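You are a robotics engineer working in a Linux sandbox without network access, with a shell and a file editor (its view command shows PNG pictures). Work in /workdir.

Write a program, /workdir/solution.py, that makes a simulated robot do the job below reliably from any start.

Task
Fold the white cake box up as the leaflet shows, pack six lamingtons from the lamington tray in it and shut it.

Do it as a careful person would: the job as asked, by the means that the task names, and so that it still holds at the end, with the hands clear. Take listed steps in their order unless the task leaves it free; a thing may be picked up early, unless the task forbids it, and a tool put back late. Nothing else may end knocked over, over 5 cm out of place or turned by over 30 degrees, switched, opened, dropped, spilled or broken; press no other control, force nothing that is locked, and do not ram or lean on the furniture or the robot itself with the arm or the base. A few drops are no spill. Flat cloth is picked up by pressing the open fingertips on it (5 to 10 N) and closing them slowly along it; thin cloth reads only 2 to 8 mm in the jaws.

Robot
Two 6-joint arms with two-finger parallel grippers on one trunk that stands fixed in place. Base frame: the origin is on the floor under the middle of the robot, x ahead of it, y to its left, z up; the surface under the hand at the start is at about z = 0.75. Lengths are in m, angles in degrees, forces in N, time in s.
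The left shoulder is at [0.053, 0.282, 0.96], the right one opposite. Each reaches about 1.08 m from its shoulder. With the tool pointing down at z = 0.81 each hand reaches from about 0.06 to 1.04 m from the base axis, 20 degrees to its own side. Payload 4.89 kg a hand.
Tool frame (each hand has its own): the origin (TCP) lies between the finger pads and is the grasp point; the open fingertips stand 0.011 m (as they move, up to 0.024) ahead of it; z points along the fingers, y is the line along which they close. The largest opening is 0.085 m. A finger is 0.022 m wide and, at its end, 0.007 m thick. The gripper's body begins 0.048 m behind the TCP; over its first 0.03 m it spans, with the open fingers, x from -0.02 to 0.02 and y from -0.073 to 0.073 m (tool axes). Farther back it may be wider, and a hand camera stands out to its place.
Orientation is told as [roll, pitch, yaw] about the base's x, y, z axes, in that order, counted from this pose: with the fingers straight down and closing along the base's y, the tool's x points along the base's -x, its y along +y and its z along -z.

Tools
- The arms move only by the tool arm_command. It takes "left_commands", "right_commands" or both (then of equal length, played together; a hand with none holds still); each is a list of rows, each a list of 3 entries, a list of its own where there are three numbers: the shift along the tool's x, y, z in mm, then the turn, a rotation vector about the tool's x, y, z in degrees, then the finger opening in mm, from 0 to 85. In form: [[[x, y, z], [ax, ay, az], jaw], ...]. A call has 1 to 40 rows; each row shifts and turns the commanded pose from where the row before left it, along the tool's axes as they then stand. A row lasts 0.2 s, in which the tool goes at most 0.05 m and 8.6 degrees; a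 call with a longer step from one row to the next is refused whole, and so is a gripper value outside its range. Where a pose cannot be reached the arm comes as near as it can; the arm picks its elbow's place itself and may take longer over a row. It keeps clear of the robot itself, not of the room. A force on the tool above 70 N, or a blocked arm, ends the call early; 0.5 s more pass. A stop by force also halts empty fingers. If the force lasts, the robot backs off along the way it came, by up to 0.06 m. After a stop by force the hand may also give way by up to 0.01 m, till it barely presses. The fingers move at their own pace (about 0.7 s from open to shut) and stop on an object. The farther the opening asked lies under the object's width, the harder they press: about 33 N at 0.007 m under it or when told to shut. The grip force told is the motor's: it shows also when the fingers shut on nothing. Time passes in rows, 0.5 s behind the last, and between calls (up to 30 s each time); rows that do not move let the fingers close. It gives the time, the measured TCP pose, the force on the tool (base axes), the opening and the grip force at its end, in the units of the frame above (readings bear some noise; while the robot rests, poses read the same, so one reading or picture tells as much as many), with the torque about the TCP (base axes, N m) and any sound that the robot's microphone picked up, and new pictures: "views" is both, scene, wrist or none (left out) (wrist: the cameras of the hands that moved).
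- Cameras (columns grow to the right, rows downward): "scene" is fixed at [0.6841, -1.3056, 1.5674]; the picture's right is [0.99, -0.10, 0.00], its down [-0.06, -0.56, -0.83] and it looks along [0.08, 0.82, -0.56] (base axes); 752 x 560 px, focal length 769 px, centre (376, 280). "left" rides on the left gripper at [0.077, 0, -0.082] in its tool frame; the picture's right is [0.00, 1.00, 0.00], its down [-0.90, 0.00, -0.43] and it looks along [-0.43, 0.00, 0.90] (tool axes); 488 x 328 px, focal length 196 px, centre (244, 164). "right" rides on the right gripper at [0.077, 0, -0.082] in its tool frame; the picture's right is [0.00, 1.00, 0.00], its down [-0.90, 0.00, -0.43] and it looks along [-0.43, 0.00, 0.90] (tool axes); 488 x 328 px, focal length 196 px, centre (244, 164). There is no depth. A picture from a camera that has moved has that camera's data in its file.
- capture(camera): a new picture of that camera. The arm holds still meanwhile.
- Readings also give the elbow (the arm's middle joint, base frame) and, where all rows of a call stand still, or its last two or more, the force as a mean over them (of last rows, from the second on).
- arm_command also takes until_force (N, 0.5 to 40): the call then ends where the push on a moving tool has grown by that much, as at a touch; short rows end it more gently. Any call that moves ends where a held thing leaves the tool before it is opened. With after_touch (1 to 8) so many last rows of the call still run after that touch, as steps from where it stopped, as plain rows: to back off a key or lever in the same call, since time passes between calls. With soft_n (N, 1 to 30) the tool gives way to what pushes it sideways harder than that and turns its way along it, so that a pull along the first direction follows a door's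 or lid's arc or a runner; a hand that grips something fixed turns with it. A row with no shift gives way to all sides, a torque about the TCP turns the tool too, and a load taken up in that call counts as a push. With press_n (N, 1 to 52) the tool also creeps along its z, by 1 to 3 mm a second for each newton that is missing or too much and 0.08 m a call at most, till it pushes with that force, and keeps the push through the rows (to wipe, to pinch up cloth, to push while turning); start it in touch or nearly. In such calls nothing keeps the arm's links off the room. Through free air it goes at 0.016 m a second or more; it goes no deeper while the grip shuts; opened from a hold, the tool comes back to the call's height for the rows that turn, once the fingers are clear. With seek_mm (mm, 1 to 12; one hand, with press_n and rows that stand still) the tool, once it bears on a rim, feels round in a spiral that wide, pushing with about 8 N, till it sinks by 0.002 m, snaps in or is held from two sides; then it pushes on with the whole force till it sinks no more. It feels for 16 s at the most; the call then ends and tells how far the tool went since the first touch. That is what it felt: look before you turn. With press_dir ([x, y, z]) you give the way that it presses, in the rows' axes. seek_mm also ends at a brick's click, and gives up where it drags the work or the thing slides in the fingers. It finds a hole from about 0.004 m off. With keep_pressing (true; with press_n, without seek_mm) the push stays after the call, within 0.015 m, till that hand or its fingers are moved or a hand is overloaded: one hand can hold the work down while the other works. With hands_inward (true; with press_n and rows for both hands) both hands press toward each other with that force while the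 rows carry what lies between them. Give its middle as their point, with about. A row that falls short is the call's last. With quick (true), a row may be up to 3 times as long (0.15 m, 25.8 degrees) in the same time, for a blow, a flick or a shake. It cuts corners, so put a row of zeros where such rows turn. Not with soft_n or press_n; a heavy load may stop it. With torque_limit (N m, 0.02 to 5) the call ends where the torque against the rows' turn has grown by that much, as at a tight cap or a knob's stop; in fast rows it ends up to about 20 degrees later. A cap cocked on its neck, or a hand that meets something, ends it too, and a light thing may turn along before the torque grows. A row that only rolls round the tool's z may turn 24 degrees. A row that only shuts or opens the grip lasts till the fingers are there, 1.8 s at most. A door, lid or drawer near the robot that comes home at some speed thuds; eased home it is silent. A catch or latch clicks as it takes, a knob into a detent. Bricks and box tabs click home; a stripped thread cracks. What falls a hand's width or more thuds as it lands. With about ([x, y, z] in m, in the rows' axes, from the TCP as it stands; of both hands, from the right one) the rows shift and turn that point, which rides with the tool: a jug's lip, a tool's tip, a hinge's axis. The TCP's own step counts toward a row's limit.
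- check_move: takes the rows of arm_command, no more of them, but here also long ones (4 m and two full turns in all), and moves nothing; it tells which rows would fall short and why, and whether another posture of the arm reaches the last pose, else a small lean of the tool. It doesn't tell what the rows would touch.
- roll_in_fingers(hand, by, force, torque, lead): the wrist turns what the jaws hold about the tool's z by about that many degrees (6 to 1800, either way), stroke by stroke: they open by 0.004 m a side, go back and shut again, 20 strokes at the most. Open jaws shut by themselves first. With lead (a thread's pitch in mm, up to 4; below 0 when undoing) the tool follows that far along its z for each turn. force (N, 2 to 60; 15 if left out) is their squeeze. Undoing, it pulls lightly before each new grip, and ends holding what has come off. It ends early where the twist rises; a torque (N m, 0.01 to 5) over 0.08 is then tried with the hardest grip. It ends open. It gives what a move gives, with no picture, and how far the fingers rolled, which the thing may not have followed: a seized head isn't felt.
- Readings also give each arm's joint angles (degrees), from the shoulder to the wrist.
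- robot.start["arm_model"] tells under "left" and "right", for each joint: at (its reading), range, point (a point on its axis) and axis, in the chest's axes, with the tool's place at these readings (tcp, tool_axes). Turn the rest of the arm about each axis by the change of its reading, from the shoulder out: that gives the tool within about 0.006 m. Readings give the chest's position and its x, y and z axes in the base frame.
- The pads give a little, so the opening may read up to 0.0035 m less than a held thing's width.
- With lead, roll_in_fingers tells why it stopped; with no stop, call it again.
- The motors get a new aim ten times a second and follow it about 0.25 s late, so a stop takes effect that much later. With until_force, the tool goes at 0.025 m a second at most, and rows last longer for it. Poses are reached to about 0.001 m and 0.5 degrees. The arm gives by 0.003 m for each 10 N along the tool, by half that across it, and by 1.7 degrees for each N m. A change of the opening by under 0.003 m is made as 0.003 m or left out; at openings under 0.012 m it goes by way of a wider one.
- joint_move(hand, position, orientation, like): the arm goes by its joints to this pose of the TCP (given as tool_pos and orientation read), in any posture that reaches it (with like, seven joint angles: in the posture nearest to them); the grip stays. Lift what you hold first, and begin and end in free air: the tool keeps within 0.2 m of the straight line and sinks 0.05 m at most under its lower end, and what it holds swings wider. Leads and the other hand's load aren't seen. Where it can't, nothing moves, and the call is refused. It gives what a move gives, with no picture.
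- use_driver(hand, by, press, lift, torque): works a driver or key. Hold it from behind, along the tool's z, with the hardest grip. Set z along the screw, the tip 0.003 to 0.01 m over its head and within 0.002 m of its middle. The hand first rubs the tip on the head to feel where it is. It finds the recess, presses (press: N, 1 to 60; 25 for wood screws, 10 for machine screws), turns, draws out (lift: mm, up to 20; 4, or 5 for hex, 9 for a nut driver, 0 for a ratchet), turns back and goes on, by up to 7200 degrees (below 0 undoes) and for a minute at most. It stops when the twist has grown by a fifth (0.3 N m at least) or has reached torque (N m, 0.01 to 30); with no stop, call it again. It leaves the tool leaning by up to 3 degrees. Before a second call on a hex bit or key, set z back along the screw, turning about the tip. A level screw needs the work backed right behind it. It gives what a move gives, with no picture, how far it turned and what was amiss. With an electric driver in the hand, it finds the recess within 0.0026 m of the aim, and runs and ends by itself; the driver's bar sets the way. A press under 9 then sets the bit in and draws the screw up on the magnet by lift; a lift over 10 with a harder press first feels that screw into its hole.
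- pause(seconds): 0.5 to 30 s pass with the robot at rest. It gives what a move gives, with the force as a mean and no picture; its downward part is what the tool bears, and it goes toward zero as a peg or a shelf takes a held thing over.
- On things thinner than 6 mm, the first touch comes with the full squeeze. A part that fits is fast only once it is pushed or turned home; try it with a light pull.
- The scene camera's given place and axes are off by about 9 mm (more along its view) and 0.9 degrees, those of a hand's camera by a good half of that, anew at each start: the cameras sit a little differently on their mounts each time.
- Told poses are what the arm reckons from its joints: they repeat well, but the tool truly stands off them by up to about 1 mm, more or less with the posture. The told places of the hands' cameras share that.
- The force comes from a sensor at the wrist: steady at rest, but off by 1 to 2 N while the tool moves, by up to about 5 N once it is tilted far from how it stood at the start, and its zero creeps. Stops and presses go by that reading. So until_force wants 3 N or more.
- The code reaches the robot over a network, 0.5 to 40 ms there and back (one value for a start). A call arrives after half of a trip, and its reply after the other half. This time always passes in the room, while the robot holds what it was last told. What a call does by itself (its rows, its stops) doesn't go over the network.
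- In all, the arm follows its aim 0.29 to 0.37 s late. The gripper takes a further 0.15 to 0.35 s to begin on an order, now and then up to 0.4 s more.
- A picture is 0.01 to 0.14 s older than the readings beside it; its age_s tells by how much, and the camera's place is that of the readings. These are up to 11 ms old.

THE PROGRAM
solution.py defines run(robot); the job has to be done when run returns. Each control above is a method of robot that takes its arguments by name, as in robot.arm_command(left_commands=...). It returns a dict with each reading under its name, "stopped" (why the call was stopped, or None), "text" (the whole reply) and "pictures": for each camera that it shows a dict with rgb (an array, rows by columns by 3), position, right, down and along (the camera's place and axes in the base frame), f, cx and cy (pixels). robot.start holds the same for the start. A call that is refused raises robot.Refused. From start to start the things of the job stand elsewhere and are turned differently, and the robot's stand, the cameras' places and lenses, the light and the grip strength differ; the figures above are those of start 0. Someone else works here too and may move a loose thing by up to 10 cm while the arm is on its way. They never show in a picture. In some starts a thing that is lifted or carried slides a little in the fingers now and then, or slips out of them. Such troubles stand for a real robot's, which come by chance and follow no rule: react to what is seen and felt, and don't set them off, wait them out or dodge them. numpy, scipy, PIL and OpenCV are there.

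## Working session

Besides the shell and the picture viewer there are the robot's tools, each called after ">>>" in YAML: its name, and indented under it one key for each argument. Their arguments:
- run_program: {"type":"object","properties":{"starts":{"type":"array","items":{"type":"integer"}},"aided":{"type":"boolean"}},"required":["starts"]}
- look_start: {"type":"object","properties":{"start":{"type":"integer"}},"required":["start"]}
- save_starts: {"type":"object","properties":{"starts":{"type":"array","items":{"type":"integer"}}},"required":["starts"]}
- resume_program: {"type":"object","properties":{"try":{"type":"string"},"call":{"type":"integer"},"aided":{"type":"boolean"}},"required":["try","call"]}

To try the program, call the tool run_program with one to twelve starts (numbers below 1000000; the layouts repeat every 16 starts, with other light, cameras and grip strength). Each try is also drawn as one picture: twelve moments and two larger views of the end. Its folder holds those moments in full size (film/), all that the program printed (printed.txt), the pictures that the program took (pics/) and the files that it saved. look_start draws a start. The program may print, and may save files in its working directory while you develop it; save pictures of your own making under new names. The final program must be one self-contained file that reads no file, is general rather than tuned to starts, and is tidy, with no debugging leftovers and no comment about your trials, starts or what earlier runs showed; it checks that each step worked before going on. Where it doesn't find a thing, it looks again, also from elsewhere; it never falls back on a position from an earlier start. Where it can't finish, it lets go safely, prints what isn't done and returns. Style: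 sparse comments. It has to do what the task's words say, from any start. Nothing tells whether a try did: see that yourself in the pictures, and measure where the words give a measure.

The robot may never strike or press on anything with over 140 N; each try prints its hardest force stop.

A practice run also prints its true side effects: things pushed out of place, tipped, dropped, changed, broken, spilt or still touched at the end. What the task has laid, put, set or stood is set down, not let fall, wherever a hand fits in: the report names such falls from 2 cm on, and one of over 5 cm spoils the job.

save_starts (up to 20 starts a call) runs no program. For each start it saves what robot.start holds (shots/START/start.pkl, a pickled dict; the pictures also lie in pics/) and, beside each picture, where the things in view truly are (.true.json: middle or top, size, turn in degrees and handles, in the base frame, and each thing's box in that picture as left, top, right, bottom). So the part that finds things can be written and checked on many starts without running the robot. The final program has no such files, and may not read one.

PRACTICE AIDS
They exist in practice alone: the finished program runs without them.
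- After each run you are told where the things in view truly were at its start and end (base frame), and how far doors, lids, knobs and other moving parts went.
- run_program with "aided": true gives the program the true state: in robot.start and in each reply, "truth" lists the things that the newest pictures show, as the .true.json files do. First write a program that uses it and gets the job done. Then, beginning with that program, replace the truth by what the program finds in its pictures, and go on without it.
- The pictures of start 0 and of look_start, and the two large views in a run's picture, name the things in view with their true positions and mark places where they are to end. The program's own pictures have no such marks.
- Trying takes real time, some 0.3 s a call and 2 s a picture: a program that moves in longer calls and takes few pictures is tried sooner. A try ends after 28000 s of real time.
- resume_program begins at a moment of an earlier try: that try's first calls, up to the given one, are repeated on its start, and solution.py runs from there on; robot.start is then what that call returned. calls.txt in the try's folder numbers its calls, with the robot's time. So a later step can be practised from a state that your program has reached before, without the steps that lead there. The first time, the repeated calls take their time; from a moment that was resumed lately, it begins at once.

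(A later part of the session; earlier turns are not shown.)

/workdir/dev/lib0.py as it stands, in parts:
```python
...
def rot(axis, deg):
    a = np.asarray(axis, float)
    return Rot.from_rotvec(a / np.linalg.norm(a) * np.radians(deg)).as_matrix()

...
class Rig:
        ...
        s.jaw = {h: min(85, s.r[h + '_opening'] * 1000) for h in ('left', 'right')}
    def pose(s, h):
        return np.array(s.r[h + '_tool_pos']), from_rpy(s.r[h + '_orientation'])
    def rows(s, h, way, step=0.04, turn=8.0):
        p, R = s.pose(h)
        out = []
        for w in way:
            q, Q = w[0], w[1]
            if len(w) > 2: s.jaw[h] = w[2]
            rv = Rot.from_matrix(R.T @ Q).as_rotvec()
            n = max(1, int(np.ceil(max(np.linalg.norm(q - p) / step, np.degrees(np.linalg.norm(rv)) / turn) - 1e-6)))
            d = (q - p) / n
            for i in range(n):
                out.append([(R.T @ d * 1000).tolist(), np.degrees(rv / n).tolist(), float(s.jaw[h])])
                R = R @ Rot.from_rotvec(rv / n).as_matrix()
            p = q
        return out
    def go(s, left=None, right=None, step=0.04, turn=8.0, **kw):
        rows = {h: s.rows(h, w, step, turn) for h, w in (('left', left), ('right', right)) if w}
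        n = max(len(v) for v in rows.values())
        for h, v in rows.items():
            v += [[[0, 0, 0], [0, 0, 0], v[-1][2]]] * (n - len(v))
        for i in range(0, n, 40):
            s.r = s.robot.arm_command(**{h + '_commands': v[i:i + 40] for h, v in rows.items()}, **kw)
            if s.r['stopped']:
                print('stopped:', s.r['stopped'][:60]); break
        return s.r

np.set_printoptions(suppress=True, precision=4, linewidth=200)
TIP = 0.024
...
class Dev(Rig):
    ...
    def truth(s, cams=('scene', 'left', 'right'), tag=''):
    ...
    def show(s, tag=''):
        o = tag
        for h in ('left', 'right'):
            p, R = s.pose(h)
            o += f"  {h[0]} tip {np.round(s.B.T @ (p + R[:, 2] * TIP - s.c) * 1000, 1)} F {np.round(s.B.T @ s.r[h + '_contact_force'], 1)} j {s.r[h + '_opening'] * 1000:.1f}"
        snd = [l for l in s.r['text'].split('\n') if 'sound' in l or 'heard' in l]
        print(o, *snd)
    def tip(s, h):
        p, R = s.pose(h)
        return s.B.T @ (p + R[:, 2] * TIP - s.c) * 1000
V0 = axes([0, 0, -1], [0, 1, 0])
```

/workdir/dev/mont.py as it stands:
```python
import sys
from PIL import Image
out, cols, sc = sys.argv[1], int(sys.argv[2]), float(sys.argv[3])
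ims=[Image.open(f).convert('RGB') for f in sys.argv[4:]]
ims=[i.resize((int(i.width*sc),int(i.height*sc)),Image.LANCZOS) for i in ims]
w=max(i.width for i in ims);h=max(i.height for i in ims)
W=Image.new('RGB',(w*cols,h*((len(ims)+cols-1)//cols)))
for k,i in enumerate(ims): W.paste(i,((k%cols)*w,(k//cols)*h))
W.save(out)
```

>>> run_program:
  starts: [7]
  aided: true

```text
start 7: the program ran to its end; ended at 42 s after 34 calls; force stops 0; side effects: cake box is still touched; picture: runs/004_start7/film.png
truly, at the start (base frame, m): white cake box middle [0.809, -0.172, 0.751], turned 174.0 degrees; lamington middle [0.735, 0.191, 0.769], turned -85.0 degrees; white cake box inside top [0.809, -0.174, 0.753], turned 174.0 degrees; lamington middle [0.811, 0.194, 0.769], turned -90.0 degrees; lamington middle [0.887, 0.197, 0.769], turned -82.0 degrees; lamington middle [0.738, 0.115, 0.769], turned -93.0 degrees; lamington middle [0.89, 0.121, 0.769], turned -91.0 degrees; lamington middle [0.814, 0.118, 0.769], turned -84.0 degrees; white cake box right side middle [0.685, -0.159, 0.751], turned to -0.0 degrees (shut 90.0, open 0.0); white cake box right back ear middle [0.675, -0.258, 0.751], turned to 0.0 degrees (shut 90.0, open 0.0); white cake box right front ear middle [0.696, -0.059, 0.751], turned to -0.0 degrees (shut 90.0, open 0.0); white cake box right lid wing middle [0.675, -0.36, 0.751], turned to 0.0 degrees (shut 90.0, open 0.0); white cake box back wall middle [0.798, -0.273, 0.751], turned to -0.0 degrees (shut 90.0, open 0.0); white cake box lid middle [0.788, -0.369, 0.751], turned to 0.0 degrees (shut 90.0, open 0.0); white cake box front wall middle [0.82, -0.071, 0.751], turned to -0.0 degrees (shut 90.0, open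 0.0); white cake box wall top middle [0.823, -0.04, 0.751], turned to -0.0 degrees (shut 90.0, open 0.0)
truly, at the end (base frame, m): white cake box middle [0.81, -0.172, 0.751], turned 174.0 degrees; white cake box inside top [0.81, -0.174, 0.753], turned 174.0 degrees; lamington middle [0.887, 0.197, 0.769], turned -82.0 degrees; lamington middle [0.89, 0.121, 0.769], turned -91.0 degrees; lamington middle [0.814, 0.118, 0.769], turned -84.0 degrees; white cake box front wall middle [0.821, -0.071, 0.752], turned to 0.0 degrees (shut 90.0, open 0.0); white cake box wall top middle [0.824, -0.041, 0.752], turned to -0.0 degrees (shut 90.0, open 0.0); white cake box inner wall middle [0.827, -0.01, 0.752], turned to -0.0 degrees (shut 90.0, open 0.0); white cake box right side middle [0.687, -0.16, 0.752], turned to 1.1 degrees (shut 90.0, open 0.0); white cake box right back ear middle [0.677, -0.259, 0.752], turned to 0.0 degrees (shut 90.0, open 0.0); white cake box right front ear middle [0.697, -0.06, 0.752], turned to 0.0 degrees (shut 90.0, open 0.0); white cake box left front ear middle [0.944, -0.086, 0.752], turned to 0.0 degrees (shut 90.0, open 0.0); white cake box left side middle [0.934, -0.185, 0.752], turned to 0.0 degrees (shut 90.0, open 0.0); white cake box back wall middle [0.8, -0.274, 0.751], turned to -0.0 degrees (shut 90.0, open 0.0); white cake box right lid wing middle [0.677, -0.361, 0.752], turned to 0.0 degrees (shut 90.0, open 0.0); white cake box left back ear middle [0.923, -0.285, 0.752], turned to -0.0 degrees (shut 90.0, open 0.0)
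truly, parts that move: white cake box right side turns from 90 (shut) to 0 (open) degrees: -0 at the start, -0 to 4 on the way, 1.1 at the end; white cake box right back ear turns from 90 (shut) to 0 (open) degrees: 0 at the start, 0 to 0 on the way, 0 at the end; white cake box right front ear turns from 90 (shut) to 0 (open) degrees: -0 at the start, -0 to -0 on the way, 0 at the end; white cake box right lid wing turns from 90 (shut) to 0 (open) degrees: 0 at the start, 0 to 0 on the way, 0 at the end; white cake box back wall turns from 90 (shut) to 0 (open) degrees: -0 at the start, -0 to -0 on the way, -0 at the end; white cake box lid turns from 90 (shut) to 0 (open) degrees: 0 at the start, 0 to 0 on the way, 0 at the end; white cake box front wall turns from 90 (shut) to 0 (open) degrees: -0 at the start, -0 to -0 on the way, 0 at the end; white cake box wall top turns from 90 (shut) to 0 (open) degrees: -0 at the start, -0 to -0 on the way, -0 at the end
d in row 1 (left hand): the force on the tool changed 
hold  l tip [60.   0.1  4.7] F [-0.2 -0.4  1.1] j 0.0  r tip [-29.4 165.3  10.2] F [ 0.2  0.2 -0.1] j 0.0
press  l tip [59.7  0.3  3.7] F [ 1.1  5.8 19.3] j 0.0  r tip [-29.3 165.7  10.6] F [0.2 0.4 0. ] j 0.0
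['chest position: [-0.0006, -0.0001, 0.96]', 'chest axes: [[1.0, 0.0, 0.0007], [0.0, 1.0, -0.0001], [-0.0007, 0.0001, 1.0]]']
stopped: stopped in row 1 (right hand): the force on the tool changed
table  l tip [59.7  0.3  3.7] F [ 1.3  5.7 19.8] j 0.0  r tip [-29.6 166.6  -0.1] F [ 0.3  0.3 -0.3] j 0.0
up  l tip [59.7  0.2  3.6] F [ 1.   5.9 19.7] j 0.0  r tip [-30.5 165.7   1. ] F [ 0.3 -0.3 -0.3] j 0.0
stopped: stopped in row 6 (right hand): the force on the tool changed
edge  l tip [59.7 -0.1  3.7] F [ 0.6  5.3 19.6] j 0.0  r tip [-30.  162.2   1. ] F [-0.3  0.5 -0.3] j 0.0
load  l tip [59.7 -0.2  3.7] F [ 0.8  5.  19.6] j 0.0  r tip [-30.1 161.7   0.2] F [ 0.2  0.8 -0.3] j 0.0
5  l tip [59.9 -0.8  3.6] F [ 2.5  4.7 19.1] j 0.0  r tip [-30.2 160.9   5.1] F [-0.6  3.  -0.7] j 0.0
 TRUTH ([0.81, -0.172, 0.752], 174.0, 0) rs=4
10  l tip [59.9 -0.9  3.6] F [ 2.8  4.4 19.5] j 0.0  r tip [-29.8 158.6  10.1] F [ 0.1  0.  -0.5] j 0.0
 TRUTH ([0.81, -0.172, 0.752], 174.0, 0) rs=1
15  l tip [59.8 -1.   3.6] F [ 2.5  4.3 19.6] j 0.0  r tip [-30.  159.3  15.1] F [ 0.4  0.3 -0.2] j 0.0
 TRUTH ([0.81, -0.172, 0.752], 174.0, 0) rs=1
20  l tip [59.8 -1.   3.6] F [ 2.4  4.6 19.6] j 0.0  r tip [-30.3 157.1  18.1] F [-0.   0.4 -0.5] j 0.0
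 TRUTH ([0.81, -0.172, 0.752], 174.0, 0) rs=1
30  l tip [59.8 -0.9  3.6] F [ 2.7  4.  19.8] j 0.0  r tip [-29.6 154.1  26.5] F [ 0.6  0.1 -0.4] j 0.0
 TRUTH ([0.81, -0.172, 0.752], 174.0, 0) rs=1
45  l tip [59.8 -1.   3.6] F [ 1.7  4.  19.5] j 0.0  r tip [-30.  143.7  35.5] F [-0.4 -0.1  0. ] j 0.0
 TRUTH ([0.81, -0.172, 0.751], 174.0, 0) rs=1
60  l tip [59.8 -1.   3.6] F [ 2.4  3.9 19.8] j 0.0  r tip [-30.3 133.4  41.8] F [ 0.2  0.3 -0.1] j 0.0
 TRUTH ([0.81, -0.172, 0.751], 174.0, 0) rs=1
75  l tip [59.7 -1.   3.6] F [ 2.   3.9 19.9] j 0.0  r tip [-29.9 120.5  45.6] F [ 0.1 -0.2 -0.1] j 0.0
 TRUTH ([0.81, -0.172, 0.751], 174.0, 0) rs=1
90  l tip [59.7 -1.   3.6] F [ 2.1  4.  19.7] j 0.0  r tip [-30.2 104.7  44.4] F [-0.2  0.2 -0.4] j 0.0
 TRUTH ([0.81, -0.172, 0.751], 174.0, 0) rs=1
off  l tip [59.7 -1.1  3.5] F [ 2.2  3.1 19.2] j 0.0  r tip [-30.6 169.5  60.4] F [-0.1  0.3 -0.2] j 0.0
 TRUTH ([0.81, -0.172, 0.751], 174.0, 0) rs=1
 TRUTH ([0.81, -0.172, 0.751], 174.0, 0) rs=1
```

```bash
cd /workdir; python3 - <<'EOF'
s=open('dev/lib0.py').read()
s=s.replace("""    def pose(s, h):""","""        s.cmd = {h: s.pose(h) for h in ('left', 'right')}
    def pose(s, h):""")
s=s.replace("""        p, R = s.pose(h)
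        out = []""","""        p, R = s.cmd[h]
        out = []""")
s=s.replace("""            p = q
        return out""","""            p = q
        s.cmd[h] = (p, R)
        return out""")
s=s.replace("""                print('stopped:', s.r['stopped'][:60]); break
""","""                print('stopped:', s.r['stopped'][:60]); break
        if s.r['stopped'] or 'press_n' in kw or 'soft_n' in kw:
            for h in rows: s.cmd[h] = s.pose(h)
""")
s=s.replace("""    def tip(s, h):""","""    def press(s, h, n, d, way=None, **kw):
        d = s.pose(h)[1].T @ s.B @ np.array(d, float)
        return s.go(**{h: way or [s.cmd[h]] * 5}, press_n=n, press_dir=(d / np.linalg.norm(d)).tolist(), **kw)
    def rel(s, h, d):
        return (s.cmd[h][0] + s.B @ np.array(d) / 1000, s.cmd[h][1])
    def err(s, h):
        return np.round(s.B.T @ (s.pose(h)[0] - s.cmd[h][0]) * 1000, 1), np.round(Rot.from_matrix(s.pose(h)[1] @ s.cmd[h][1].T).as_rotvec(degrees=True), 1)
    def tip(s, h):""")
open('dev/lib0.py','w').write(s)
EOF
cat > dev/e2.py <<'EOF'
def run(robot):
    g = Dev(robot)
    W = g.W
    RL = rot([0, 1, 0], 30) @ V0
    g.go(right=[W([-30, 165, 100], V0)], left=[W([60, 0, 200], RL)]); print(g.err('right'), g.err('left'))
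    g.go(right=[W([-30, 166, 10], V0)], left=[W([60, 0, 12], RL)]); print(g.err('right'), g.err('left'))
    for d in ([0,0,0],[0,0,1],[0,0,1],[0,0,-1],[0,0,-1],[0,1,0],[0,1,0],[0,-1,0],[0,-1,0],[0,20,0],[0,0,0],[0,-20,0],[0,0,0]):
        g.go(right=[g.rel('right', d)]); print(d, g.err('right')[0], end=';')
    g.go(left=[W([60, 0, -5], RL)], until_force=4); g.show('hold')
    g.press('left', 25, [0, 0, -1], keep_pressing=True); g.show('press')
    g.go(right=[W([-30, 166, -5], V0)], until_force=4); g.show('table')
    z = g.tip('right')[2] + 0.6
    g.go(right=[W([-30, 166, z], V0)]); g.show('up')
    g.go(right=[W([-30, 150, z], V0)], until_force=4, step=0.001); g.show('edge')
    g.press('right', 7, [0, -1, 0], keep_pressing=True); g.show('load')
    for dz in (3, 3, 4, 5, 5, 5, 5):
        g.press('right', 7, [0, -1, 0], [g.rel('right', [0, 0, dz])], step=0.001, keep_pressing=True); g.show(str(dz))
        g.truth(cams=('right',))
    g.go(right=[W([-30, 170, 30], V0)], step=0.01); g.show('off')
    g.truth()
    robot.pause(seconds=10)
    g.truth()
EOF
cat dev/lib0.py dev/e2.py > solution.py
```

```text
(no output)
```

>>> run_program:
  starts: [7]
  aided: true

```text
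start 7: the program ran to its end; ended at 49 s after 43 calls; force stops 0; side effects: cake box is still touched; picture: runs/005_start7/film.png
truly, at the start (base frame, m): white cake box middle [0.809, -0.172, 0.751], turned 174.0 degrees; lamington middle [0.735, 0.191, 0.769], turned -85.0 degrees; white cake box inside top [0.809, -0.174, 0.753], turned 174.0 degrees; lamington middle [0.811, 0.194, 0.769], turned -90.0 degrees; lamington middle [0.887, 0.197, 0.769], turned -82.0 degrees; lamington middle [0.738, 0.115, 0.769], turned -93.0 degrees; lamington middle [0.89, 0.121, 0.769], turned -91.0 degrees; lamington middle [0.814, 0.118, 0.769], turned -84.0 degrees; white cake box right side middle [0.685, -0.159, 0.751], turned to -0.0 degrees (shut 90.0, open 0.0); white cake box right back ear middle [0.675, -0.258, 0.751], turned to 0.0 degrees (shut 90.0, open 0.0); white cake box right front ear middle [0.696, -0.059, 0.751], turned to -0.0 degrees (shut 90.0, open 0.0); white cake box right lid wing middle [0.675, -0.36, 0.751], turned to 0.0 degrees (shut 90.0, open 0.0); white cake box back wall middle [0.798, -0.273, 0.751], turned to -0.0 degrees (shut 90.0, open 0.0); white cake box lid middle [0.788, -0.369, 0.751], turned to 0.0 degrees (shut 90.0, open 0.0); white cake box front wall middle [0.82, -0.071, 0.751], turned to -0.0 degrees (shut 90.0, open 0.0); white cake box wall top middle [0.823, -0.04, 0.751], turned to -0.0 degrees (shut 90.0, open 0.0)
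truly, at the end (base frame, m): white cake box middle [0.811, -0.172, 0.751], turned 174.0 degrees; white cake box inside top [0.811, -0.174, 0.753], turned 174.0 degrees; lamington middle [0.887, 0.197, 0.769], turned -82.0 degrees; lamington middle [0.814, 0.118, 0.769], turned -84.0 degrees; white cake box front wall middle [0.821, -0.071, 0.752], turned to 0.0 degrees (shut 90.0, open 0.0); white cake box wall top middle [0.824, -0.04, 0.752], turned to -0.0 degrees (shut 90.0, open 0.0); white cake box right side middle [0.688, -0.16, 0.751], turned to 0.0 degrees (shut 90.0, open 0.0); white cake box inner wall middle [0.827, -0.01, 0.752], turned to -0.0 degrees (shut 90.0, open 0.0); white cake box right back ear middle [0.678, -0.26, 0.752], turned to 0.0 degrees (shut 90.0, open 0.0); white cake box right front ear middle [0.698, -0.061, 0.752], turned to 0.0 degrees (shut 90.0, open 0.0); white cake box left front ear middle [0.945, -0.085, 0.752], turned to 0.0 degrees (shut 90.0, open 0.0); white cake box left side middle [0.935, -0.185, 0.752], turned to 0.0 degrees (shut 90.0, open 0.0); white cake box back wall middle [0.801, -0.274, 0.752], turned to -0.0 degrees (shut 90.0, open 0.0); white cake box right lid wing middle [0.679, -0.362, 0.752], turned to 0.0 degrees (shut 90.0, open 0.0); white cake box left back ear middle [0.925, -0.284, 0.752], turned to -0.0 degrees (shut 90.0, open 0.0); white cake box lid middle [0.792, -0.37, 0.751], turned to -0.0 degrees (shut 90.0, open 0.0)
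truly, parts that move: white cake box right side turns from 90 (shut) to 0 (open) degrees: -0 at the start, -0 to 8.5 on the way, 0 at the end; white cake box right back ear turns from 90 (shut) to 0 (open) degrees: 0 at the start, 0 to 0 on the way, 0 at the end; white cake box right front ear turns from 90 (shut) to 0 (open) degrees: -0 at the start, -0 to -0 on the way, 0 at the end; white cake box right lid wing turns from 90 (shut) to 0 (open) degrees: 0 at the start, 0 to 0 on the way, 0 at the end; white cake box back wall turns from 90 (shut) to 0 (open) degrees: -0 at the start, -0 to -0 on the way, -0 at the end; white cake box lid turns from 90 (shut) to 0 (open) degrees: 0 at the start, 0 to 0 on the way, -0 at the end; white cake box front wall turns from 90 (shut) to 0 (open) degrees: -0 at the start, -0 to -0 on the way, 0 at the end; white cake box wall top turns from 90 (shut) to 0 (open) degrees: -0 at the start, -0 to -0 on the way, -0 at the end
 array([-0.1,  0.1,  0.1])) (array([-0.7, -0.2,  0.5]), array([ 0.1, -0. , -0. ]))
[0, 0, 0] [ 0.2 -0.1  0.3];[0, 0, 1] [ 0.4 -0.1  0.2];[0, 0, 1] [ 0.3 -0.2  0.3];[0, 0, -1] [ 0.1 -0.1  0.4];[0, 0, -1] [ 0.1 -0.1  0.2];[0, 1, 0] [ 0.6 -0.2  0.3];[0, 1, 0] [0.1 0.3 0.3];[0, -1, 0] [-0.2  0.2  0.3];[0, -1, 0] [ 0.3 -0.2  0.3];[0, 20, 0] [ 0.3 -0.5  0.2];[0, 0, 0] [ 0.3 -0.5  0.1];[0, -20, 0] [0.4 0.  0.5];[0, 0, 0] [ 0.2 -0.   0. ];stopped: stopped in row 1 (left hand): the force on the tool changed 
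hold  l tip [59.9 -0.2  4.8] F [ 0.5 -0.   0.7] j 0.0  r tip [-30. 166.  10.] F [ 0.1  0.4 -0.4] j 0.0
press  l tip [60.  -0.4  3.4] F [ 1.6  7.5 24.4] j 0.0  r tip [-30.  166.6  10.6] F [ 0.2  0.3 -0.4] j 0.0
stopped: stopped in row 1 (right hand): the force on the tool changed
table  l tip [60.  -0.4  3.3] F [ 1.6  7.7 25. ] j 0.0  r tip [-30.8 166.9  -0.1] F [0.7 0.2 2. ] j 0.0
up  l tip [60.  -0.4  3.3] F [ 1.5  7.4 24.3] j 0.0  r tip [-29.7 166.2   0.4] F [-0.1 -0.1  0.1] j 0.0
stopped: stopped in row 7 (right hand): the force on the tool changed
edge  l tip [60.  -1.   3.3] F [ 0.8  5.4 24.4] j 0.0  r tip [-29.3 162.5  -0.1] F [ 0.3 -0.5 -0.2] j 0.0
load  l tip [59.7 -1.4  3.5] F [ 1.8  2.9 24. ] j 0.0  r tip [-29.4 160.8   0.1] F [-2.5  6.2  0.7] j 0.0
3  l tip [59.7 -1.7  3.5] F [ 1.1  2.  23.8] j 0.0  r tip [-29.7 160.1   2.2] F [-2.1  7.2 -0.5] j 0.0
 TRUTH ([0.811, -0.172, 0.751], 174.0, 0) rs=2
3  l tip [59.7 -1.7  3.5] F [ 1.1  1.6 23.7] j 0.0  r tip [-29.7 160.    4.3] F [-1.2  7.2 -1.3] j 0.0
 TRUTH ([0.811, -0.172, 0.752], 174.0, 0) rs=4
4  l tip [59.7 -1.8  3.5] F [ 1.4  1.4 23.6] j 0.0  r tip [-29.2 159.5   9. ] F [-1.2  4.5 -1.7] j 0.0
 TRUTH ([0.811, -0.172, 0.752], 174.0, 0) rs=8
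5  l tip [59.6 -1.9  3.5] F [ 1.   1.2 24. ] j 0.0  r tip [-29.2 153.2  15.2] F [-0.4  0.5  0. ] j 0.0
 TRUTH ([0.811, -0.172, 0.751], 174.0, 0) 
5  l tip [59.6 -1.9  3.5] F [ 0.7  1.3 23.5] j 0.0  r tip [-29.3 143.7  20.3] F [-0.2  0.4  0.1] j 0.0
 TRUTH ([0.811, -0.172, 0.751], 174.0, 0) 
5  l tip [59.6 -1.9  3.5] F [ 0.9  1.1 23.8] j 0.0  r tip [-29.4 132.9  25.2] F [-0.1  0.2 -0.2] j 0.0
 TRUTH ([0.811, -0.172, 0.751], 174.0, 0) 
5  l tip [59.6 -1.9  3.5] F [ 1.   1.4 24.1] j 0.0  r tip [-29.1 123.   30.2] F [-0.1  0.5 -0.6] j 0.0
 TRUTH ([0.811, -0.172, 0.751], 174.0, 0) 
off  l tip [59.6 -1.9  3.5] F [ 0.7  1.  23.8] j 0.0  r tip [-30.1 167.9  29.6] F [ 0.2 -0.2  0.3] j 0.0
 TRUTH ([0.811, -0.172, 0.751], 174.0, 0) 
 TRUTH ([0.811, -0.172, 0.751], 174.0, 0)
```

```bash
cd /workdir; head -c 1500 runs/005*/printed.txt
```

```text
 TRUTH ([0.809, -0.172, 0.751], 174.0, 0) 
(array([-0.1,  0.6,  0. ]), array([-0.1,  0.1,  0.1])) (array([-0.1, -0.1,  0.4]), array([ 0.1, -0. , -0.1]))
(array([ 0.2, -0.1,  0.3]), array([-0.1,  0.1,  0.1])) (array([-0.7, -0.2,  0.5]), array([ 0.1, -0. , -0. ]))
[0, 0, 0] [ 0.2 -0.1  0.3];[0, 0, 1] [ 0.4 -0.1  0.2];[0, 0, 1] [ 0.3 -0.2  0.3];[0, 0, -1] [ 0.1 -0.1  0.4];[0, 0, -1] [ 0.1 -0.1  0.2];[0, 1, 0] [ 0.6 -0.2  0.3];[0, 1, 0] [0.1 0.3 0.3];[0, -1, 0] [-0.2  0.2  0.3];[0, -1, 0] [ 0.3 -0.2  0.3];[0, 20, 0] [ 0.3 -0.5  0.2];[0, 0, 0] [ 0.3 -0.5  0.1];[0, -20, 0] [0.4 0.  0.5];[0, 0, 0] [ 0.2 -0.   0. ];stopped: stopped in row 1 (left hand): the force on the tool changed 
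hold  l tip [59.9 -0.2  4.8] F [ 0.5 -0.   0.7] j 0.0  r tip [-30. 166.  10.] F [ 0.1  0.4 -0.4] j 0.0
press  l tip [60.  -0.4  3.4] F [ 1.6  7.5 24.4] j 0.0  r tip [-30.  166.6  10.6] F [ 0.2  0.3 -0.4] j 0.0
stopped: stopped in row 1 (right hand): the force on the tool changed
table  l tip [60.  -0.4  3.3] F [ 1.6  7.7 25. ] j 0.0  r tip [-30.8 166.9  -0.1] F [0.7 0.2 2. ] j 0.0
up  l tip [60.  -0.4  3.3] F [ 1.5  7.4 24.3] j 0.0  r tip [-29.7 166.2   0.4] F [-0.1 -0.1  0.1] j 0.0
stopped: stopped in row 7 (right hand): the force on the tool changed
edge  l tip [60.  -1.   3.3] F [ 0.8  5.4 24.4] j 0.0  r tip [-29.3 162.5  -0.1] F [ 0.3 -0.5 -0.2] j 0.0
load  l tip [59.7 -1.4  3.5] F [ 1.8  2.9 24. ] j 0.0  r tip [-29.4 160.8   0.1] F [-2.5  6.2  0.7] j 0.0
3  l tip [59.7 -1.7  3.5] F [ 1.1  2.  23.8] 
```

```bash
cd /workdir; cat > dev/e2.py <<'EOF'
def run(robot):
    g = Dev(robot)
    W = g.W
    RL = rot([0, 1, 0], 30) @ V0
    g.go(right=[W([-10, 165, 100], V0)], left=[W([20, -30, 200], RL)])
    g.go(right=[W([-10, 166, 6], V0)], left=[W([20, -30, 10], RL)])
    g.go(left=[W([20, -30, -5], RL)], until_force=4)
    g.press('left', 30, [0, 0, -1], keep_pressing=True)
    g.go(right=[W([-10, 166, -5], V0)], until_force=4)
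    z = g.tip('right')[2] + 0.2
    g.go(right=[W([-10, 166, z], V0)])
    g.go(right=[W([-10, 150, z], V0)], until_force=4, step=0.001); g.show('edge')
    v = g.tip('right')[1]
    P = 4.0
    g.go(right=[W([-10, v - P, z], V0)], step=0.001); g.show('load')
    last = 0
    for th in (10, 20, 30, 45):
        ts = np.radians(np.arange(last + 2.5, th + 0.1, 2.5)); last = th
        g.go(right=[W([-10, v - 55 + (55 - P) * np.cos(t), z + (55 - P) * np.sin(t)], V0) for t in ts]); g.show(str(th))
        g.truth(cams=('right',))
    g.go(right=[g.rel('right', [0, 25, 0])], step=0.003); g.show('off')
    g.truth()
    robot.pause(seconds=10)
    g.truth()
EOF
cat dev/lib0.py dev/e2.py > solution.py
```

```text
(no output)
```

>>> run_program:
  starts: [7]
  aided: true

```text
start 7: the program ran to its end; ended at 35 s after 24 calls; force stops 0; side effects: cake box is still touched; picture: runs/006_start7/film.png
truly, at the start (base frame, m): white cake box middle [0.809, -0.172, 0.751], turned 174.0 degrees; lamington middle [0.735, 0.191, 0.769], turned -85.0 degrees; white cake box inside top [0.809, -0.174, 0.753], turned 174.0 degrees; lamington middle [0.811, 0.194, 0.769], turned -90.0 degrees; lamington middle [0.887, 0.197, 0.769], turned -82.0 degrees; lamington middle [0.738, 0.115, 0.769], turned -93.0 degrees; lamington middle [0.89, 0.121, 0.769], turned -91.0 degrees; lamington middle [0.814, 0.118, 0.769], turned -84.0 degrees; white cake box right side middle [0.685, -0.159, 0.751], turned to -0.0 degrees (shut 90.0, open 0.0); white cake box right back ear middle [0.675, -0.258, 0.751], turned to 0.0 degrees (shut 90.0, open 0.0); white cake box right front ear middle [0.696, -0.059, 0.751], turned to -0.0 degrees (shut 90.0, open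 0.0); white cake box right lid wing middle [0.675, -0.36, 0.751], turned to 0.0 degrees (shut 90.0, open 0.0); white cake box back wall middle [0.798, -0.273, 0.751], turned to -0.0 degrees (shut 90.0, open 0.0); white cake box lid middle [0.788, -0.369, 0.751], turned to 0.0 degrees (shut 90.0, open 0.0); white cake box front wall middle [0.82, -0.071, 0.751], turned to -0.0 degrees (shut 90.0, open 0.0); white cake box wall top middle [0.823, -0.04, 0.751], turned to -0.0 degrees (shut 90.0, open 0.0)
truly, at the end (base frame, m): white cake box middle [0.81, -0.172, 0.751], turned 174.0 degrees; white cake box inside top [0.809, -0.174, 0.753], turned 174.0 degrees; lamington middle [0.887, 0.197, 0.769], turned -82.0 degrees; lamington middle [0.89, 0.121, 0.769], turned -91.0 degrees; lamington middle [0.814, 0.118, 0.769], turned -84.0 degrees; white cake box front wall middle [0.82, -0.071, 0.751], turned to 0.0 degrees (shut 90.0, open 0.0); white cake box right side middle [0.686, -0.159, 0.752], turned to 1.2 degrees (shut 90.0, open 0.0); white cake box wall top middle [0.824, -0.04, 0.752], turned to -0.0 degrees (shut 90.0, open 0.0); white cake box left side middle [0.933, -0.186, 0.751], turned to 0.0 degrees (shut 90.0, open 0.0); white cake box left front ear middle [0.943, -0.086, 0.752], turned to 0.0 degrees (shut 90.0, open 0.0); white cake box right back ear middle [0.676, -0.259, 0.752], turned to 0.0 degrees (shut 90.0, open 0.0); white cake box inner wall middle [0.827, -0.01, 0.752], turned to -0.0 degrees (shut 90.0, open 0.0); white cake box right front ear middle [0.697, -0.06, 0.752], turned to 0.0 degrees (shut 90.0, open 0.0); white cake box back wall middle [0.799, -0.273, 0.751], turned to 0.0 degrees (shut 90.0, open 0.0); white cake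 box left back ear middle [0.922, -0.285, 0.751], turned to 0.0 degrees (shut 90.0, open 0.0); white cake box right lid wing middle [0.676, -0.361, 0.752], turned to 0.0 degrees (shut 90.0, open 0.0)
truly, parts that move: white cake box right side turns from 90 (shut) to 0 (open) degrees: -0 at the start, -0 to 1.2 on the way, 1.2 at the end; white cake box right back ear turns from 90 (shut) to 0 (open) degrees: 0 at the start, 0 to 0 on the way, 0 at the end; white cake box right front ear turns from 90 (shut) to 0 (open) degrees: -0 at the start, -0 to -0 on the way, 0 at the end; white cake box right lid wing turns from 90 (shut) to 0 (open) degrees: 0 at the start, 0 to 0 on the way, 0 at the end; white cake box back wall turns from 90 (shut) to 0 (open) degrees: -0 at the start, -0 to -0 on the way, 0 at the end; white cake box lid turns from 90 (shut) to 0 (open) degrees: 0 at the start, 0 to 0 on the way, 0 at the end; white cake box front wall turns from 90 (shut) to 0 (open) degrees: -0 at the start, -0 to -0 on the way, 0 at the end; white cake box wall top turns from 90 (shut) to 0 (open) degrees: -0 at the start, -0 to -0 on the way, -0 at the end
 TRUTH ([0.809, -0.172, 0.751], 174.0, 0) 
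stopped: stopped in row 1 (left hand): the force on the tool changed 
stopped: stopped in row 1 (right hand): the force on the tool changed
stopped: stopped in row 2 (right hand): the force on the tool changed
edge  l tip [ 35.9 -24.6   3.1] F [ 3.4  7.5 30.1] j 0.0  r tip [ -9.7 165.1   0.1] F [0.5 0.1 1. ] j 0.0
load  l tip [ 35.8 -24.6   3.1] F [ 3.3  6.9 30.1] j 0.0  r tip [ -9.2 162.    0. ] F [-0.2  2.1  4. ] j 0.0
10  l tip [ 35.8 -24.7   3.1] F [ 3.1  7.7 30.3] j 0.0  r tip [ -9.6 161.3   8. ] F [-0.1  0.4 -0.6] j 0.0
 TRUTH ([0.809, -0.172, 0.751], 174.0, 0) rs=1
20  l tip [ 35.8 -24.7   3.1] F [ 3.2  7.2 30.1] j 0.0  r tip [ -9.7 158.6  16.5] F [ 0.2  0.  -0.3] j 0.0
 TRUTH ([0.809, -0.172, 0.751], 174.0, 0) rs=1
30  l tip [ 35.8 -24.7   3.1] F [ 3.1  6.8 29.9] j 0.0  r tip [ -9.7 155.   24.5] F [ 0.3  0.  -0.7] j 0.0
 TRUTH ([0.809, -0.172, 0.751], 174.0, 0) rs=1
45  l tip [ 35.7 -24.8   3.1] F [ 3.   6.7 30.1] j 0.0  r tip [-10.2 147.1  35.6] F [ 0.2  0.1 -0.1] j 0.0
 TRUTH ([0.809, -0.172, 0.751], 174.0, 0) rs=1
off  l tip [ 35.7 -24.8   3.1] F [ 3.1  6.9 29.7] j 0.0  r tip [ -9.3 171.7  35.6] F [0. 0. 0.] j 0.0
 TRUTH ([0.809, -0.172, 0.751], 174.0, 0) rs=1
 TRUTH ([0.81, -0.172, 0.751], 174.0, 0) rs=1
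```

```bash
cd /workdir; ls runs/006*/film; python3 dev/mont.py tmp/m.png 2 1 runs/006*/film/05* runs/005*/film/08*
```

```text
00_0s.png
01_7s.png
02_7s.png
03_13s.png
04_18s.png
05_24s.png
06_24s.png
07_24s.png
08_34s.png
09_34s.png
10_34s.png
11_35s.png
```

View /workdir/tmp/m.png

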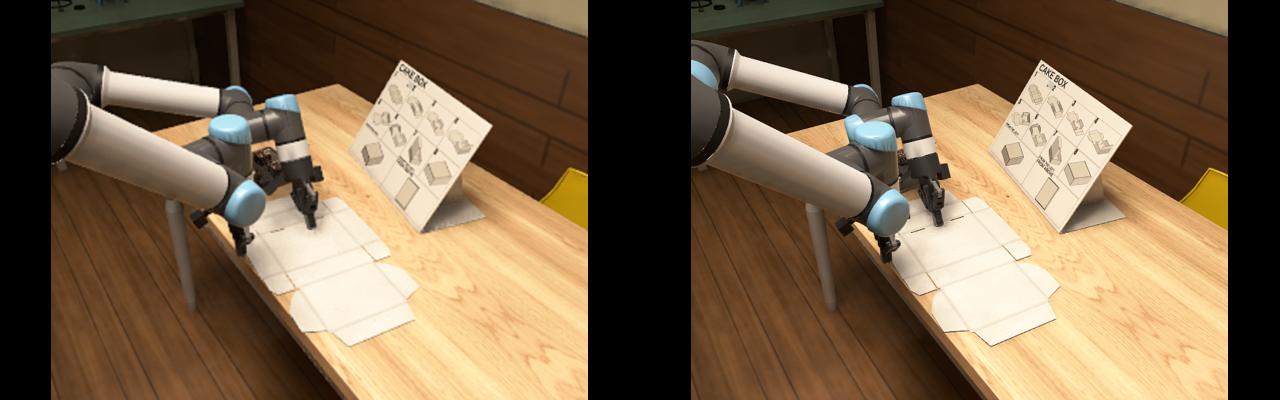

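```bash
cd /workdir; python3 - <<'EOF'
s=open('dev/lib0.py').read()
s=s.replace("""                print('stopped:', s.r['stopped'][:60]); break
""","""                if 'as much as was asked' not in s.r['stopped']: print('stopped:', s.r['stopped'][:200])
                break
""")
s=s.replace("""            for h in rows: s.cmd[h] = s.pose(h)
""","""            for h in rows: s.cmd[h] = s.pose(h)
        for h in rows:
            e = np.linalg.norm(s.cmd[h][0] - s.pose(h)[0])
            if e > 0.006: print('MISS', h, e, [l for l in s.r['text'].split('\\n') if 'short' in l or 'reach' in l])
""")
open('dev/lib0.py','w').write(s)
EOF
cat > dev/e2.py <<'EOF'
def run(robot):
    g = Dev(robot)
    W = g.W
    RL = rot([0, 1, 0], 30) @ V0
    g.go(right=[W([-10, 165, 100], V0)], left=[W([20, -30, 200], RL)])
    g.go(right=[W([-10, 166, 6], V0)], left=[W([20, -30, 10], RL)])
    c = g.cmd['left']
    print(robot.check_move(left_commands=g.rows('left', [W([20, -230, 10], RL)]))['text'])
    g.cmd['left'] = c
    print(robot.check_move(left_commands=g.rows('left', [W([-10, 130, 10], RL)], step=0.01))['text'])
    g.cmd['left'] = c
    g.go(left=[W([20, -30, -5], RL)], until_force=4)
    g.press('left', 30, [0, 0, -1], keep_pressing=True)
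    g.go(right=[W([-10, 166, -5], V0)], until_force=4)
    z = g.tip('right')[2] + 0.9
    g.go(right=[W([-10, 166, z], V0)])
    g.go(right=[W([-10, 150, z], V0)], until_force=4, step=0.001); g.show('edge')
    v = g.tip('right')[1]
    P = 4.0
    g.go(right=[W([-10, v - P, z], V0)], step=0.001); g.show('load')
    last = 0
    for th in (10, 20, 30, 45):
        ts = np.radians(np.arange(last + 2.5, th + 0.1, 2.5)); last = th
        g.go(right=[W([-10, v - 55 + (55 - P) * np.cos(t), z + (55 - P) * np.sin(t)], V0) for t in ts]); g.show(str(th))
        g.truth(cams=('right',))
    g.go(right=[g.rel('right', [0, 25, 0])], step=0.003); g.show('off')
    g.truth()
    robot.pause(seconds=10)
    g.truth()
EOF
cat dev/lib0.py dev/e2.py > solution.py
```

```text
(no output)
```

>>> run_program:
  starts: [3]
  aided: true

```text
start 3: the program ran to its end; ended at 34 s after 26 calls; force stops 0; side effects: cake box is still touched; picture: runs/007_start3/film.png
truly, at the start (base frame, m): white cake box middle [0.738, -0.151, 0.751], turned -160.0 degrees; lamington middle [0.782, 0.159, 0.769], turned 67.0 degrees; white cake box inside top [0.739, -0.152, 0.753], turned -160.0 degrees; lamington middle [0.711, 0.187, 0.769], turned 75.0 degrees; lamington middle [0.853, 0.132, 0.769], turned 72.0 degrees; lamington middle [0.809, 0.23, 0.769], turned 73.0 degrees; lamington middle [0.88, 0.203, 0.769], turned 64.0 degrees; lamington middle [0.738, 0.257, 0.769], turned 66.0 degrees; white cake box right front ear middle [0.588, -0.098, 0.751], turned to -0.0 degrees (shut 90.0, open 0.0); white cake box right side middle [0.621, -0.192, 0.751], turned to -0.0 degrees (shut 90.0, open 0.0); white cake box front wall middle [0.704, -0.055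, 0.751], turned to -0.0 degrees (shut 90.0, open 0.0); white cake box wall top middle [0.694, -0.026, 0.751], turned to -0.0 degrees (shut 90.0, open 0.0); white cake box inner wall middle [0.684, 0.003, 0.751], turned to -0.0 degrees (shut 90.0, open 0.0); white cake box right back ear middle [0.655, -0.286, 0.751], turned to 0.0 degrees (shut 90.0, open 0.0); white cake box back wall middle [0.773, -0.246, 0.751], turned to -0.0 degrees (shut 90.0, open 0.0); lamington tray middle [0.796, 0.195, 0.756], turned 69.0 degrees
truly, at the end (base frame, m): white cake box middle [0.74, -0.151, 0.751], turned -160.0 degrees; lamington middle [0.782, 0.159, 0.769], turned 67.0 degrees; white cake box inside top [0.741, -0.152, 0.753], turned -160.0 degrees; lamington middle [0.853, 0.132, 0.769], turned 72.0 degrees; lamington middle [0.809, 0.23, 0.769], turned 73.0 degrees; lamington middle [0.88, 0.203, 0.769], turned 64.0 degrees; white cake box right side middle [0.623, -0.193, 0.752], turned to 0.0 degrees (shut 90.0, open 0.0); white cake box front wall middle [0.706, -0.055, 0.752], turned to 0.0 degrees (shut 90.0, open 0.0); white cake box left side middle [0.857, -0.109, 0.752], turned to 0.0 degrees (shut 90.0, open 0.0); white cake box wall top middle [0.695, -0.026, 0.752], turned to -0.0 degrees (shut 90.0, open 0.0); white cake box right back ear middle [0.657, -0.287, 0.752], turned to 0.0 degrees (shut 90.0, open 0.0); white cake box left front ear middle [0.823, -0.015, 0.752], turned to 0.0 degrees (shut 90.0, open 0.0); white cake box right front ear middle [0.589, -0.099, 0.752], turned to 0.0 degrees (shut 90.0, open 0.0); white cake box inner wall middle [0.685, 0.003, 0.752], turned to -0.0 degrees (shut 90.0, open 0.0); white cake box back wall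 middle [0.774, -0.247, 0.751], turned to 0.0 degrees (shut 90.0, open 0.0); white cake box left back ear middle [0.891, -0.203, 0.752], turned to 0.0 degrees (shut 90.0, open 0.0)
truly, parts that move: white cake box right front ear turns from 90 (shut) to 0 (open) degrees: -0 at the start, -0 to -0 on the way, 0 at the end; white cake box right side turns from 90 (shut) to 0 (open) degrees: -0 at the start, -0 to 4.9 on the way, 0 at the end; white cake box front wall turns from 90 (shut) to 0 (open) degrees: -0 at the start, -0 to -0 on the way, 0 at the end; white cake box wall top turns from 90 (shut) to 0 (open) degrees: -0 at the start, -0 to -0 on the way, -0 at the end; white cake box inner wall turns from 90 (shut) to 0 (open) degrees: -0 at the start, -0 to -0 on the way, -0 at the end; white cake box right back ear turns from 90 (shut) to 0 (open) degrees: 0 at the start, 0 to 0 on the way, 0 at the end; white cake box back wall turns from 90 (shut) to 0 (open) degrees: -0 at the start, -0 to -0 on the way, 0 at the end; white cake box right lid wing turns from 90 (shut) to 0 (open) degrees: 0 at the start, 0 to 0 on the way, 0 at the end
 TRUTH ([0.738, -0.151, 0.751], -160.0, 0) 
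every row is in reach
every row is in reach
edge  l tip [ 20.1 -29.5   4.2] F [ 6.1  5.9 29.4] j 0.0  r tip [ -9.6 163.6  -4.2] F [1.  2.  1.8] j 0.0
load  l tip [ 20.  -29.6   4.2] F [ 5.7  5.3 29. ] j 0.0  r tip [ -9.6 163.5  -4. ] F [ 1.5 10.5  1.3] j 0.0
10  l tip [ 19.6 -30.1   4.3] F [ 5.1  3.1 28.5] j 0.0  r tip [-10.3 160.5   4.8] F [0.1 6.7 0. ] j 0.0
 TRUTH ([0.74, -0.151, 0.751], -160.0, 0) rs=5
20  l tip [ 19.6 -30.2   4.3] F [ 4.6  3.3 28.9] j 0.0  r tip [-10.6 156.8  14.6] F [0.6 0.2 0.1] j 0.0
 TRUTH ([0.74, -0.151, 0.751], -160.0, 0) 
30  l tip [ 19.5 -30.2   4.3] F [ 4.7  3.1 28.5] j 0.0  r tip [-11.  153.   22.6] F [0.  0.3 0.6] j 0.0
 TRUTH ([0.74, -0.151, 0.751], -160.0, 0) 
45  l tip [ 19.5 -30.2   4.4] F [ 4.6  3.2 28.5] j 0.0  r tip [-10.2 144.6  33. ] F [0.4 0.1 0.5] j 0.0
 TRUTH ([0.74, -0.151, 0.751], -160.0, 0) 
off  l tip [ 19.4 -30.2   4.4] F [ 4.2  3.  28.7] j 0.0  r tip [-10.8 169.6  33.1] F [-0.1  0.1  0.7] j 0.0
 TRUTH ([0.74, -0.151, 0.751], -160.0, 0) 
 TRUTH ([0.74, -0.151, 0.751], -160.0, 0)
```

```bash
cd /workdir; cat > dev/e2.py <<'EOF'
def run(robot):
    g = Dev(robot)
    W = g.W
    RL = rot([0, 1, 0], 30) @ V0
    g.go(right=[W([-10, -170, 100], V0)], left=[W([10, 30, 200], RL)])
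    g.go(right=[W([-10, -170, 6], V0)], left=[W([10, 30, 10], RL)])
    g.go(left=[W([10, 30, -5], RL)], until_force=4)
    g.press('left', 30, [0, 0, -1], keep_pressing=True)
    g.go(right=[W([-10, -170, -5], V0)], until_force=4)
    z = g.tip('right')[2] + 0.9
    g.go(right=[W([-10, -170, z], V0)])
    g.go(right=[W([-10, -150, z], V0)], until_force=4, step=0.001); g.show('edge')
    v = g.tip('right')[1]
    P = 4.0
    g.go(right=[W([-10, v + P, z], V0)], step=0.001); g.show('load')
    last = 0
    for th in (10, 20, 30, 45):
        ts = np.radians(np.arange(last + 2.5, th + 0.1, 2.5)); last = th
        g.go(right=[W([-10, v + 55 - (55 - P) * np.cos(t), z + (55 - P) * np.sin(t)], V0) for t in ts]); g.show(str(th))
        g.truth(cams=('right',))
    g.go(right=[g.rel('right', [0, -25, 0])], step=0.003); g.show('off')
    g.truth()
    robot.pause(seconds=10)
    g.truth()
EOF
cat dev/lib0.py dev/e2.py > solution.py
```

```text
(no output)
```

>>> run_program:
  starts: [3]
  aided: true

```text
start 3: the program ran to its end; ended at 37 s after 24 calls; force stops 0; side effects: cake box is still touched; picture: runs/008_start3/film.png
truly, at the start (base frame, m): white cake box middle [0.738, -0.151, 0.751], turned -160.0 degrees; lamington middle [0.782, 0.159, 0.769], turned 67.0 degrees; white cake box inside top [0.739, -0.152, 0.753], turned -160.0 degrees; lamington middle [0.711, 0.187, 0.769], turned 75.0 degrees; lamington middle [0.853, 0.132, 0.769], turned 72.0 degrees; lamington middle [0.809, 0.23, 0.769], turned 73.0 degrees; lamington middle [0.88, 0.203, 0.769], turned 64.0 degrees; lamington middle [0.738, 0.257, 0.769], turned 66.0 degrees; white cake box right front ear middle [0.588, -0.098, 0.751], turned to -0.0 degrees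 (shut 90.0, open 0.0); white cake box right side middle [0.621, -0.192, 0.751], turned to -0.0 degrees (shut 90.0, open 0.0); white cake box front wall middle [0.704, -0.055, 0.751], turned to -0.0 degrees (shut 90.0, open 0.0); white cake box wall top middle [0.694, -0.026, 0.751], turned to -0.0 degrees (shut 90.0, open 0.0); white cake box inner wall middle [0.684, 0.003, 0.751], turned to -0.0 degrees (shut 90.0, open 0.0); white cake box right back ear middle [0.655, -0.286, 0.751], turned to 0.0 degrees (shut 90.0, open 0.0); white cake box back wall middle [0.773, -0.246, 0.751], turned to -0.0 degrees (shut 90.0, open 0.0); lamington tray middle [0.796, 0.195, 0.756], turned 69.0 degrees
truly, at the end (base frame, m): white cake box middle [0.739, -0.151, 0.751], turned -160.0 degrees; white cake box inside top [0.74, -0.152, 0.753], turned -160.0 degrees; lamington middle [0.853, 0.132, 0.769], turned 72.0 degrees; lamington middle [0.738, 0.257, 0.769], turned 66.0 degrees; white cake box left side middle [0.856, -0.109, 0.754], turned to 5.6 degrees (shut 90.0, open 0.0); white cake box front wall middle [0.705, -0.055, 0.751], turned to 0.0 degrees (shut 90.0, open 0.0); white cake box right side middle [0.622, -0.193, 0.751], turned to 0.0 degrees (shut 90.0, open 0.0); white cake box left back ear middle [0.889, -0.203, 0.754], turned to 0.0 degrees (shut 90.0, open 0.0); white cake box wall top middle [0.694, -0.026, 0.752], turned to -0.0 degrees (shut 90.0, open 0.0); white cake box right front ear middle [0.589, -0.098, 0.752], turned to 0.0 degrees (shut 90.0, open 0.0); white cake box back wall middle [0.773, -0.247, 0.751], turned to 0.0 degrees (shut 90.0, open 0.0); white cake box left front ear middle [0.822, -0.015, 0.754], turned to 0.0 degrees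 (shut 90.0, open 0.0); white cake box inner wall middle [0.684, 0.003, 0.752], turned to -0.0 degrees (shut 90.0, open 0.0); white cake box right back ear middle [0.656, -0.287, 0.751], turned to 0.0 degrees (shut 90.0, open 0.0); white cake box left lid wing middle [0.913, -0.303, 0.752], turned to 0.0 degrees (shut 90.0, open 0.0); white cake box lid middle [0.806, -0.338, 0.752], turned to -0.0 degrees (shut 90.0, open 0.0)
truly, parts that move: white cake box right front ear turns from 90 (shut) to 0 (open) degrees: -0 at the start, -0 to -0 on the way, 0 at the end; white cake box right side turns from 90 (shut) to 0 (open) degrees: -0 at the start, -0 to -0 on the way, 0 at the end; white cake box front wall turns from 90 (shut) to 0 (open) degrees: -0 at the start, -0 to -0 on the way, 0 at the end; white cake box wall top turns from 90 (shut) to 0 (open) degrees: -0 at the start, -0 to -0 on the way, -0 at the end; white cake box inner wall turns from 90 (shut) to 0 (open) degrees: -0 at the start, -0 to -0 on the way, -0 at the end; white cake box right back ear turns from 90 (shut) to 0 (open) degrees: 0 at the start, 0 to 0 on the way, 0 at the end; white cake box back wall turns from 90 (shut) to 0 (open) degrees: -0 at the start, -0 to -0 on the way, 0 at the end; white cake box left side turns from 90 (shut) to 0 (open) degrees: 0 at the start, 0 to 20.2 on the way, 5.6 at the end
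 TRUTH ([0.738, -0.151, 0.751], -160.0, 0) 
edge  l tip [ 9.4 30.5  4.4] F [ 5.8  5.3 30.5] j 0.0  r tip [ -10.9 -163.     0.1] F [0.9 0.4 1.4] j 0.0
load  l tip [ 9.3 30.6  4.3] F [ 5.9  5.8 31. ] j 0.0  r tip [ -10.9 -162.9    1.9] F [ -0.9 -11.7   0.4] j 0.0
10  l tip [ 9.3 30.6  4.3] F [ 5.7  6.1 31.1] j 0.0  r tip [ -11.1 -161.9   10.4] F [-3.1 -9.8 -0.4] j 0.0
 TRUTH ([0.739, -0.151, 0.751], -160.0, 0) ls=10
20  l tip [ 9.3 30.6  4.3] F [ 5.4  5.8 30.9] j 0.0  r tip [ -10.7 -159.6   19.1] F [ -2.1 -10.6   0.1] j 0.0
 TRUTH ([0.739, -0.151, 0.751], -160.0, 0) ls=20
30  l tip [ 9.3 30.6  4.4] F [ 5.3  5.3 30.5] j 0.0  r tip [  -9.  -152.2   26. ] F [0.1 0.3 0.3] j 0.0
 TRUTH ([0.739, -0.151, 0.751], -160.0, 0) ls=6
45  l tip [ 9.2 30.6  4.3] F [ 5.2  5.  30.6] j 0.0  r tip [  -9.4 -144.3   36.9] F [ 0.1 -0.1  0.9] j 0.0
 TRUTH ([0.739, -0.151, 0.751], -160.0, 0) ls=6
off  l tip [ 9.2 30.5  4.3] F [ 5.   4.8 30.3] j 0.0  r tip [  -9.3 -169.3   37. ] F [-0.3 -0.1  0.2] j 0.0
 TRUTH ([0.739, -0.151, 0.751], -160.0, 0) ls=6
 TRUTH ([0.739, -0.151, 0.751], -160.0, 0) ls=6
```

```bash
cd /workdir; cat > dev/e3.py <<'EOF'
def run(robot):
    g = Dev(robot)
    W = g.W
    P = [-130, -220]
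    def touch(R, jaw, z0):
        g.go(right=[W(P + [z0 + 15], R, jaw)]); g.go(right=[W(P + [z0], R, jaw)])
        g.go(right=[W(P + [z0 - 40], R, jaw)], until_force=3, step=0.002)
        return g.tip('right')[2], g.r['right_contact_force'][2], g.r['right_opening'] * 1000
    g.go(right=[W(P + [100], V0)])
    out = []
    for ax, angs in (([0, 1, 0], (0, -5, -10, -20, -30, -40, -50)), ([1, 0, 0], (-10, -20, -30, -45))):
        for a in angs:
            out.append((a, np.round(touch(rot(ax, a) @ V0, 0, 14), 1)))
    print(out); out = []
    for jaw in (10, 20, 30, 40, 50, 60, 70, 85):
        out.append((jaw, np.round(touch(V0, jaw, 5), 1)))
    print(out)
    g.go(right=[W(P + [60], V0)])
    RL = rot([0, 1, 0], 30) @ V0
    g.go(right=[W([-130, 0, 60], V0)], left=[W([60, 0, 200], RL)])
    g.go(right=[W([-130, 0, 8], V0)], left=[W([60, 0, 10], RL)])
    g.go(right=[W([-130, 0, -5], V0)], until_force=3); g.show('card')
    g.press('right', 10, [0, 0, -1], keep_pressing=True); g.show('p')
    for i in range(2):
        g.press('right', 10, [0, 0, -1], [g.rel('right', [5, 0, 0])], step=0.001, keep_pressing=True); g.show('free drag')
    g.go(left=[W([60, 0, -5], RL)], until_force=4)
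    g.press('left', 30, [0, 0, -1], keep_pressing=True)
    for i in range(3):
        g.press('right', 10, [0, 0, -1], [g.rel('right', [-8, 0, 0])], step=0.001, keep_pressing=True); g.show('held drag')
    g.truth()
EOF
cat dev/lib0.py dev/e3.py > solution.py
```

```text
(no output)
```

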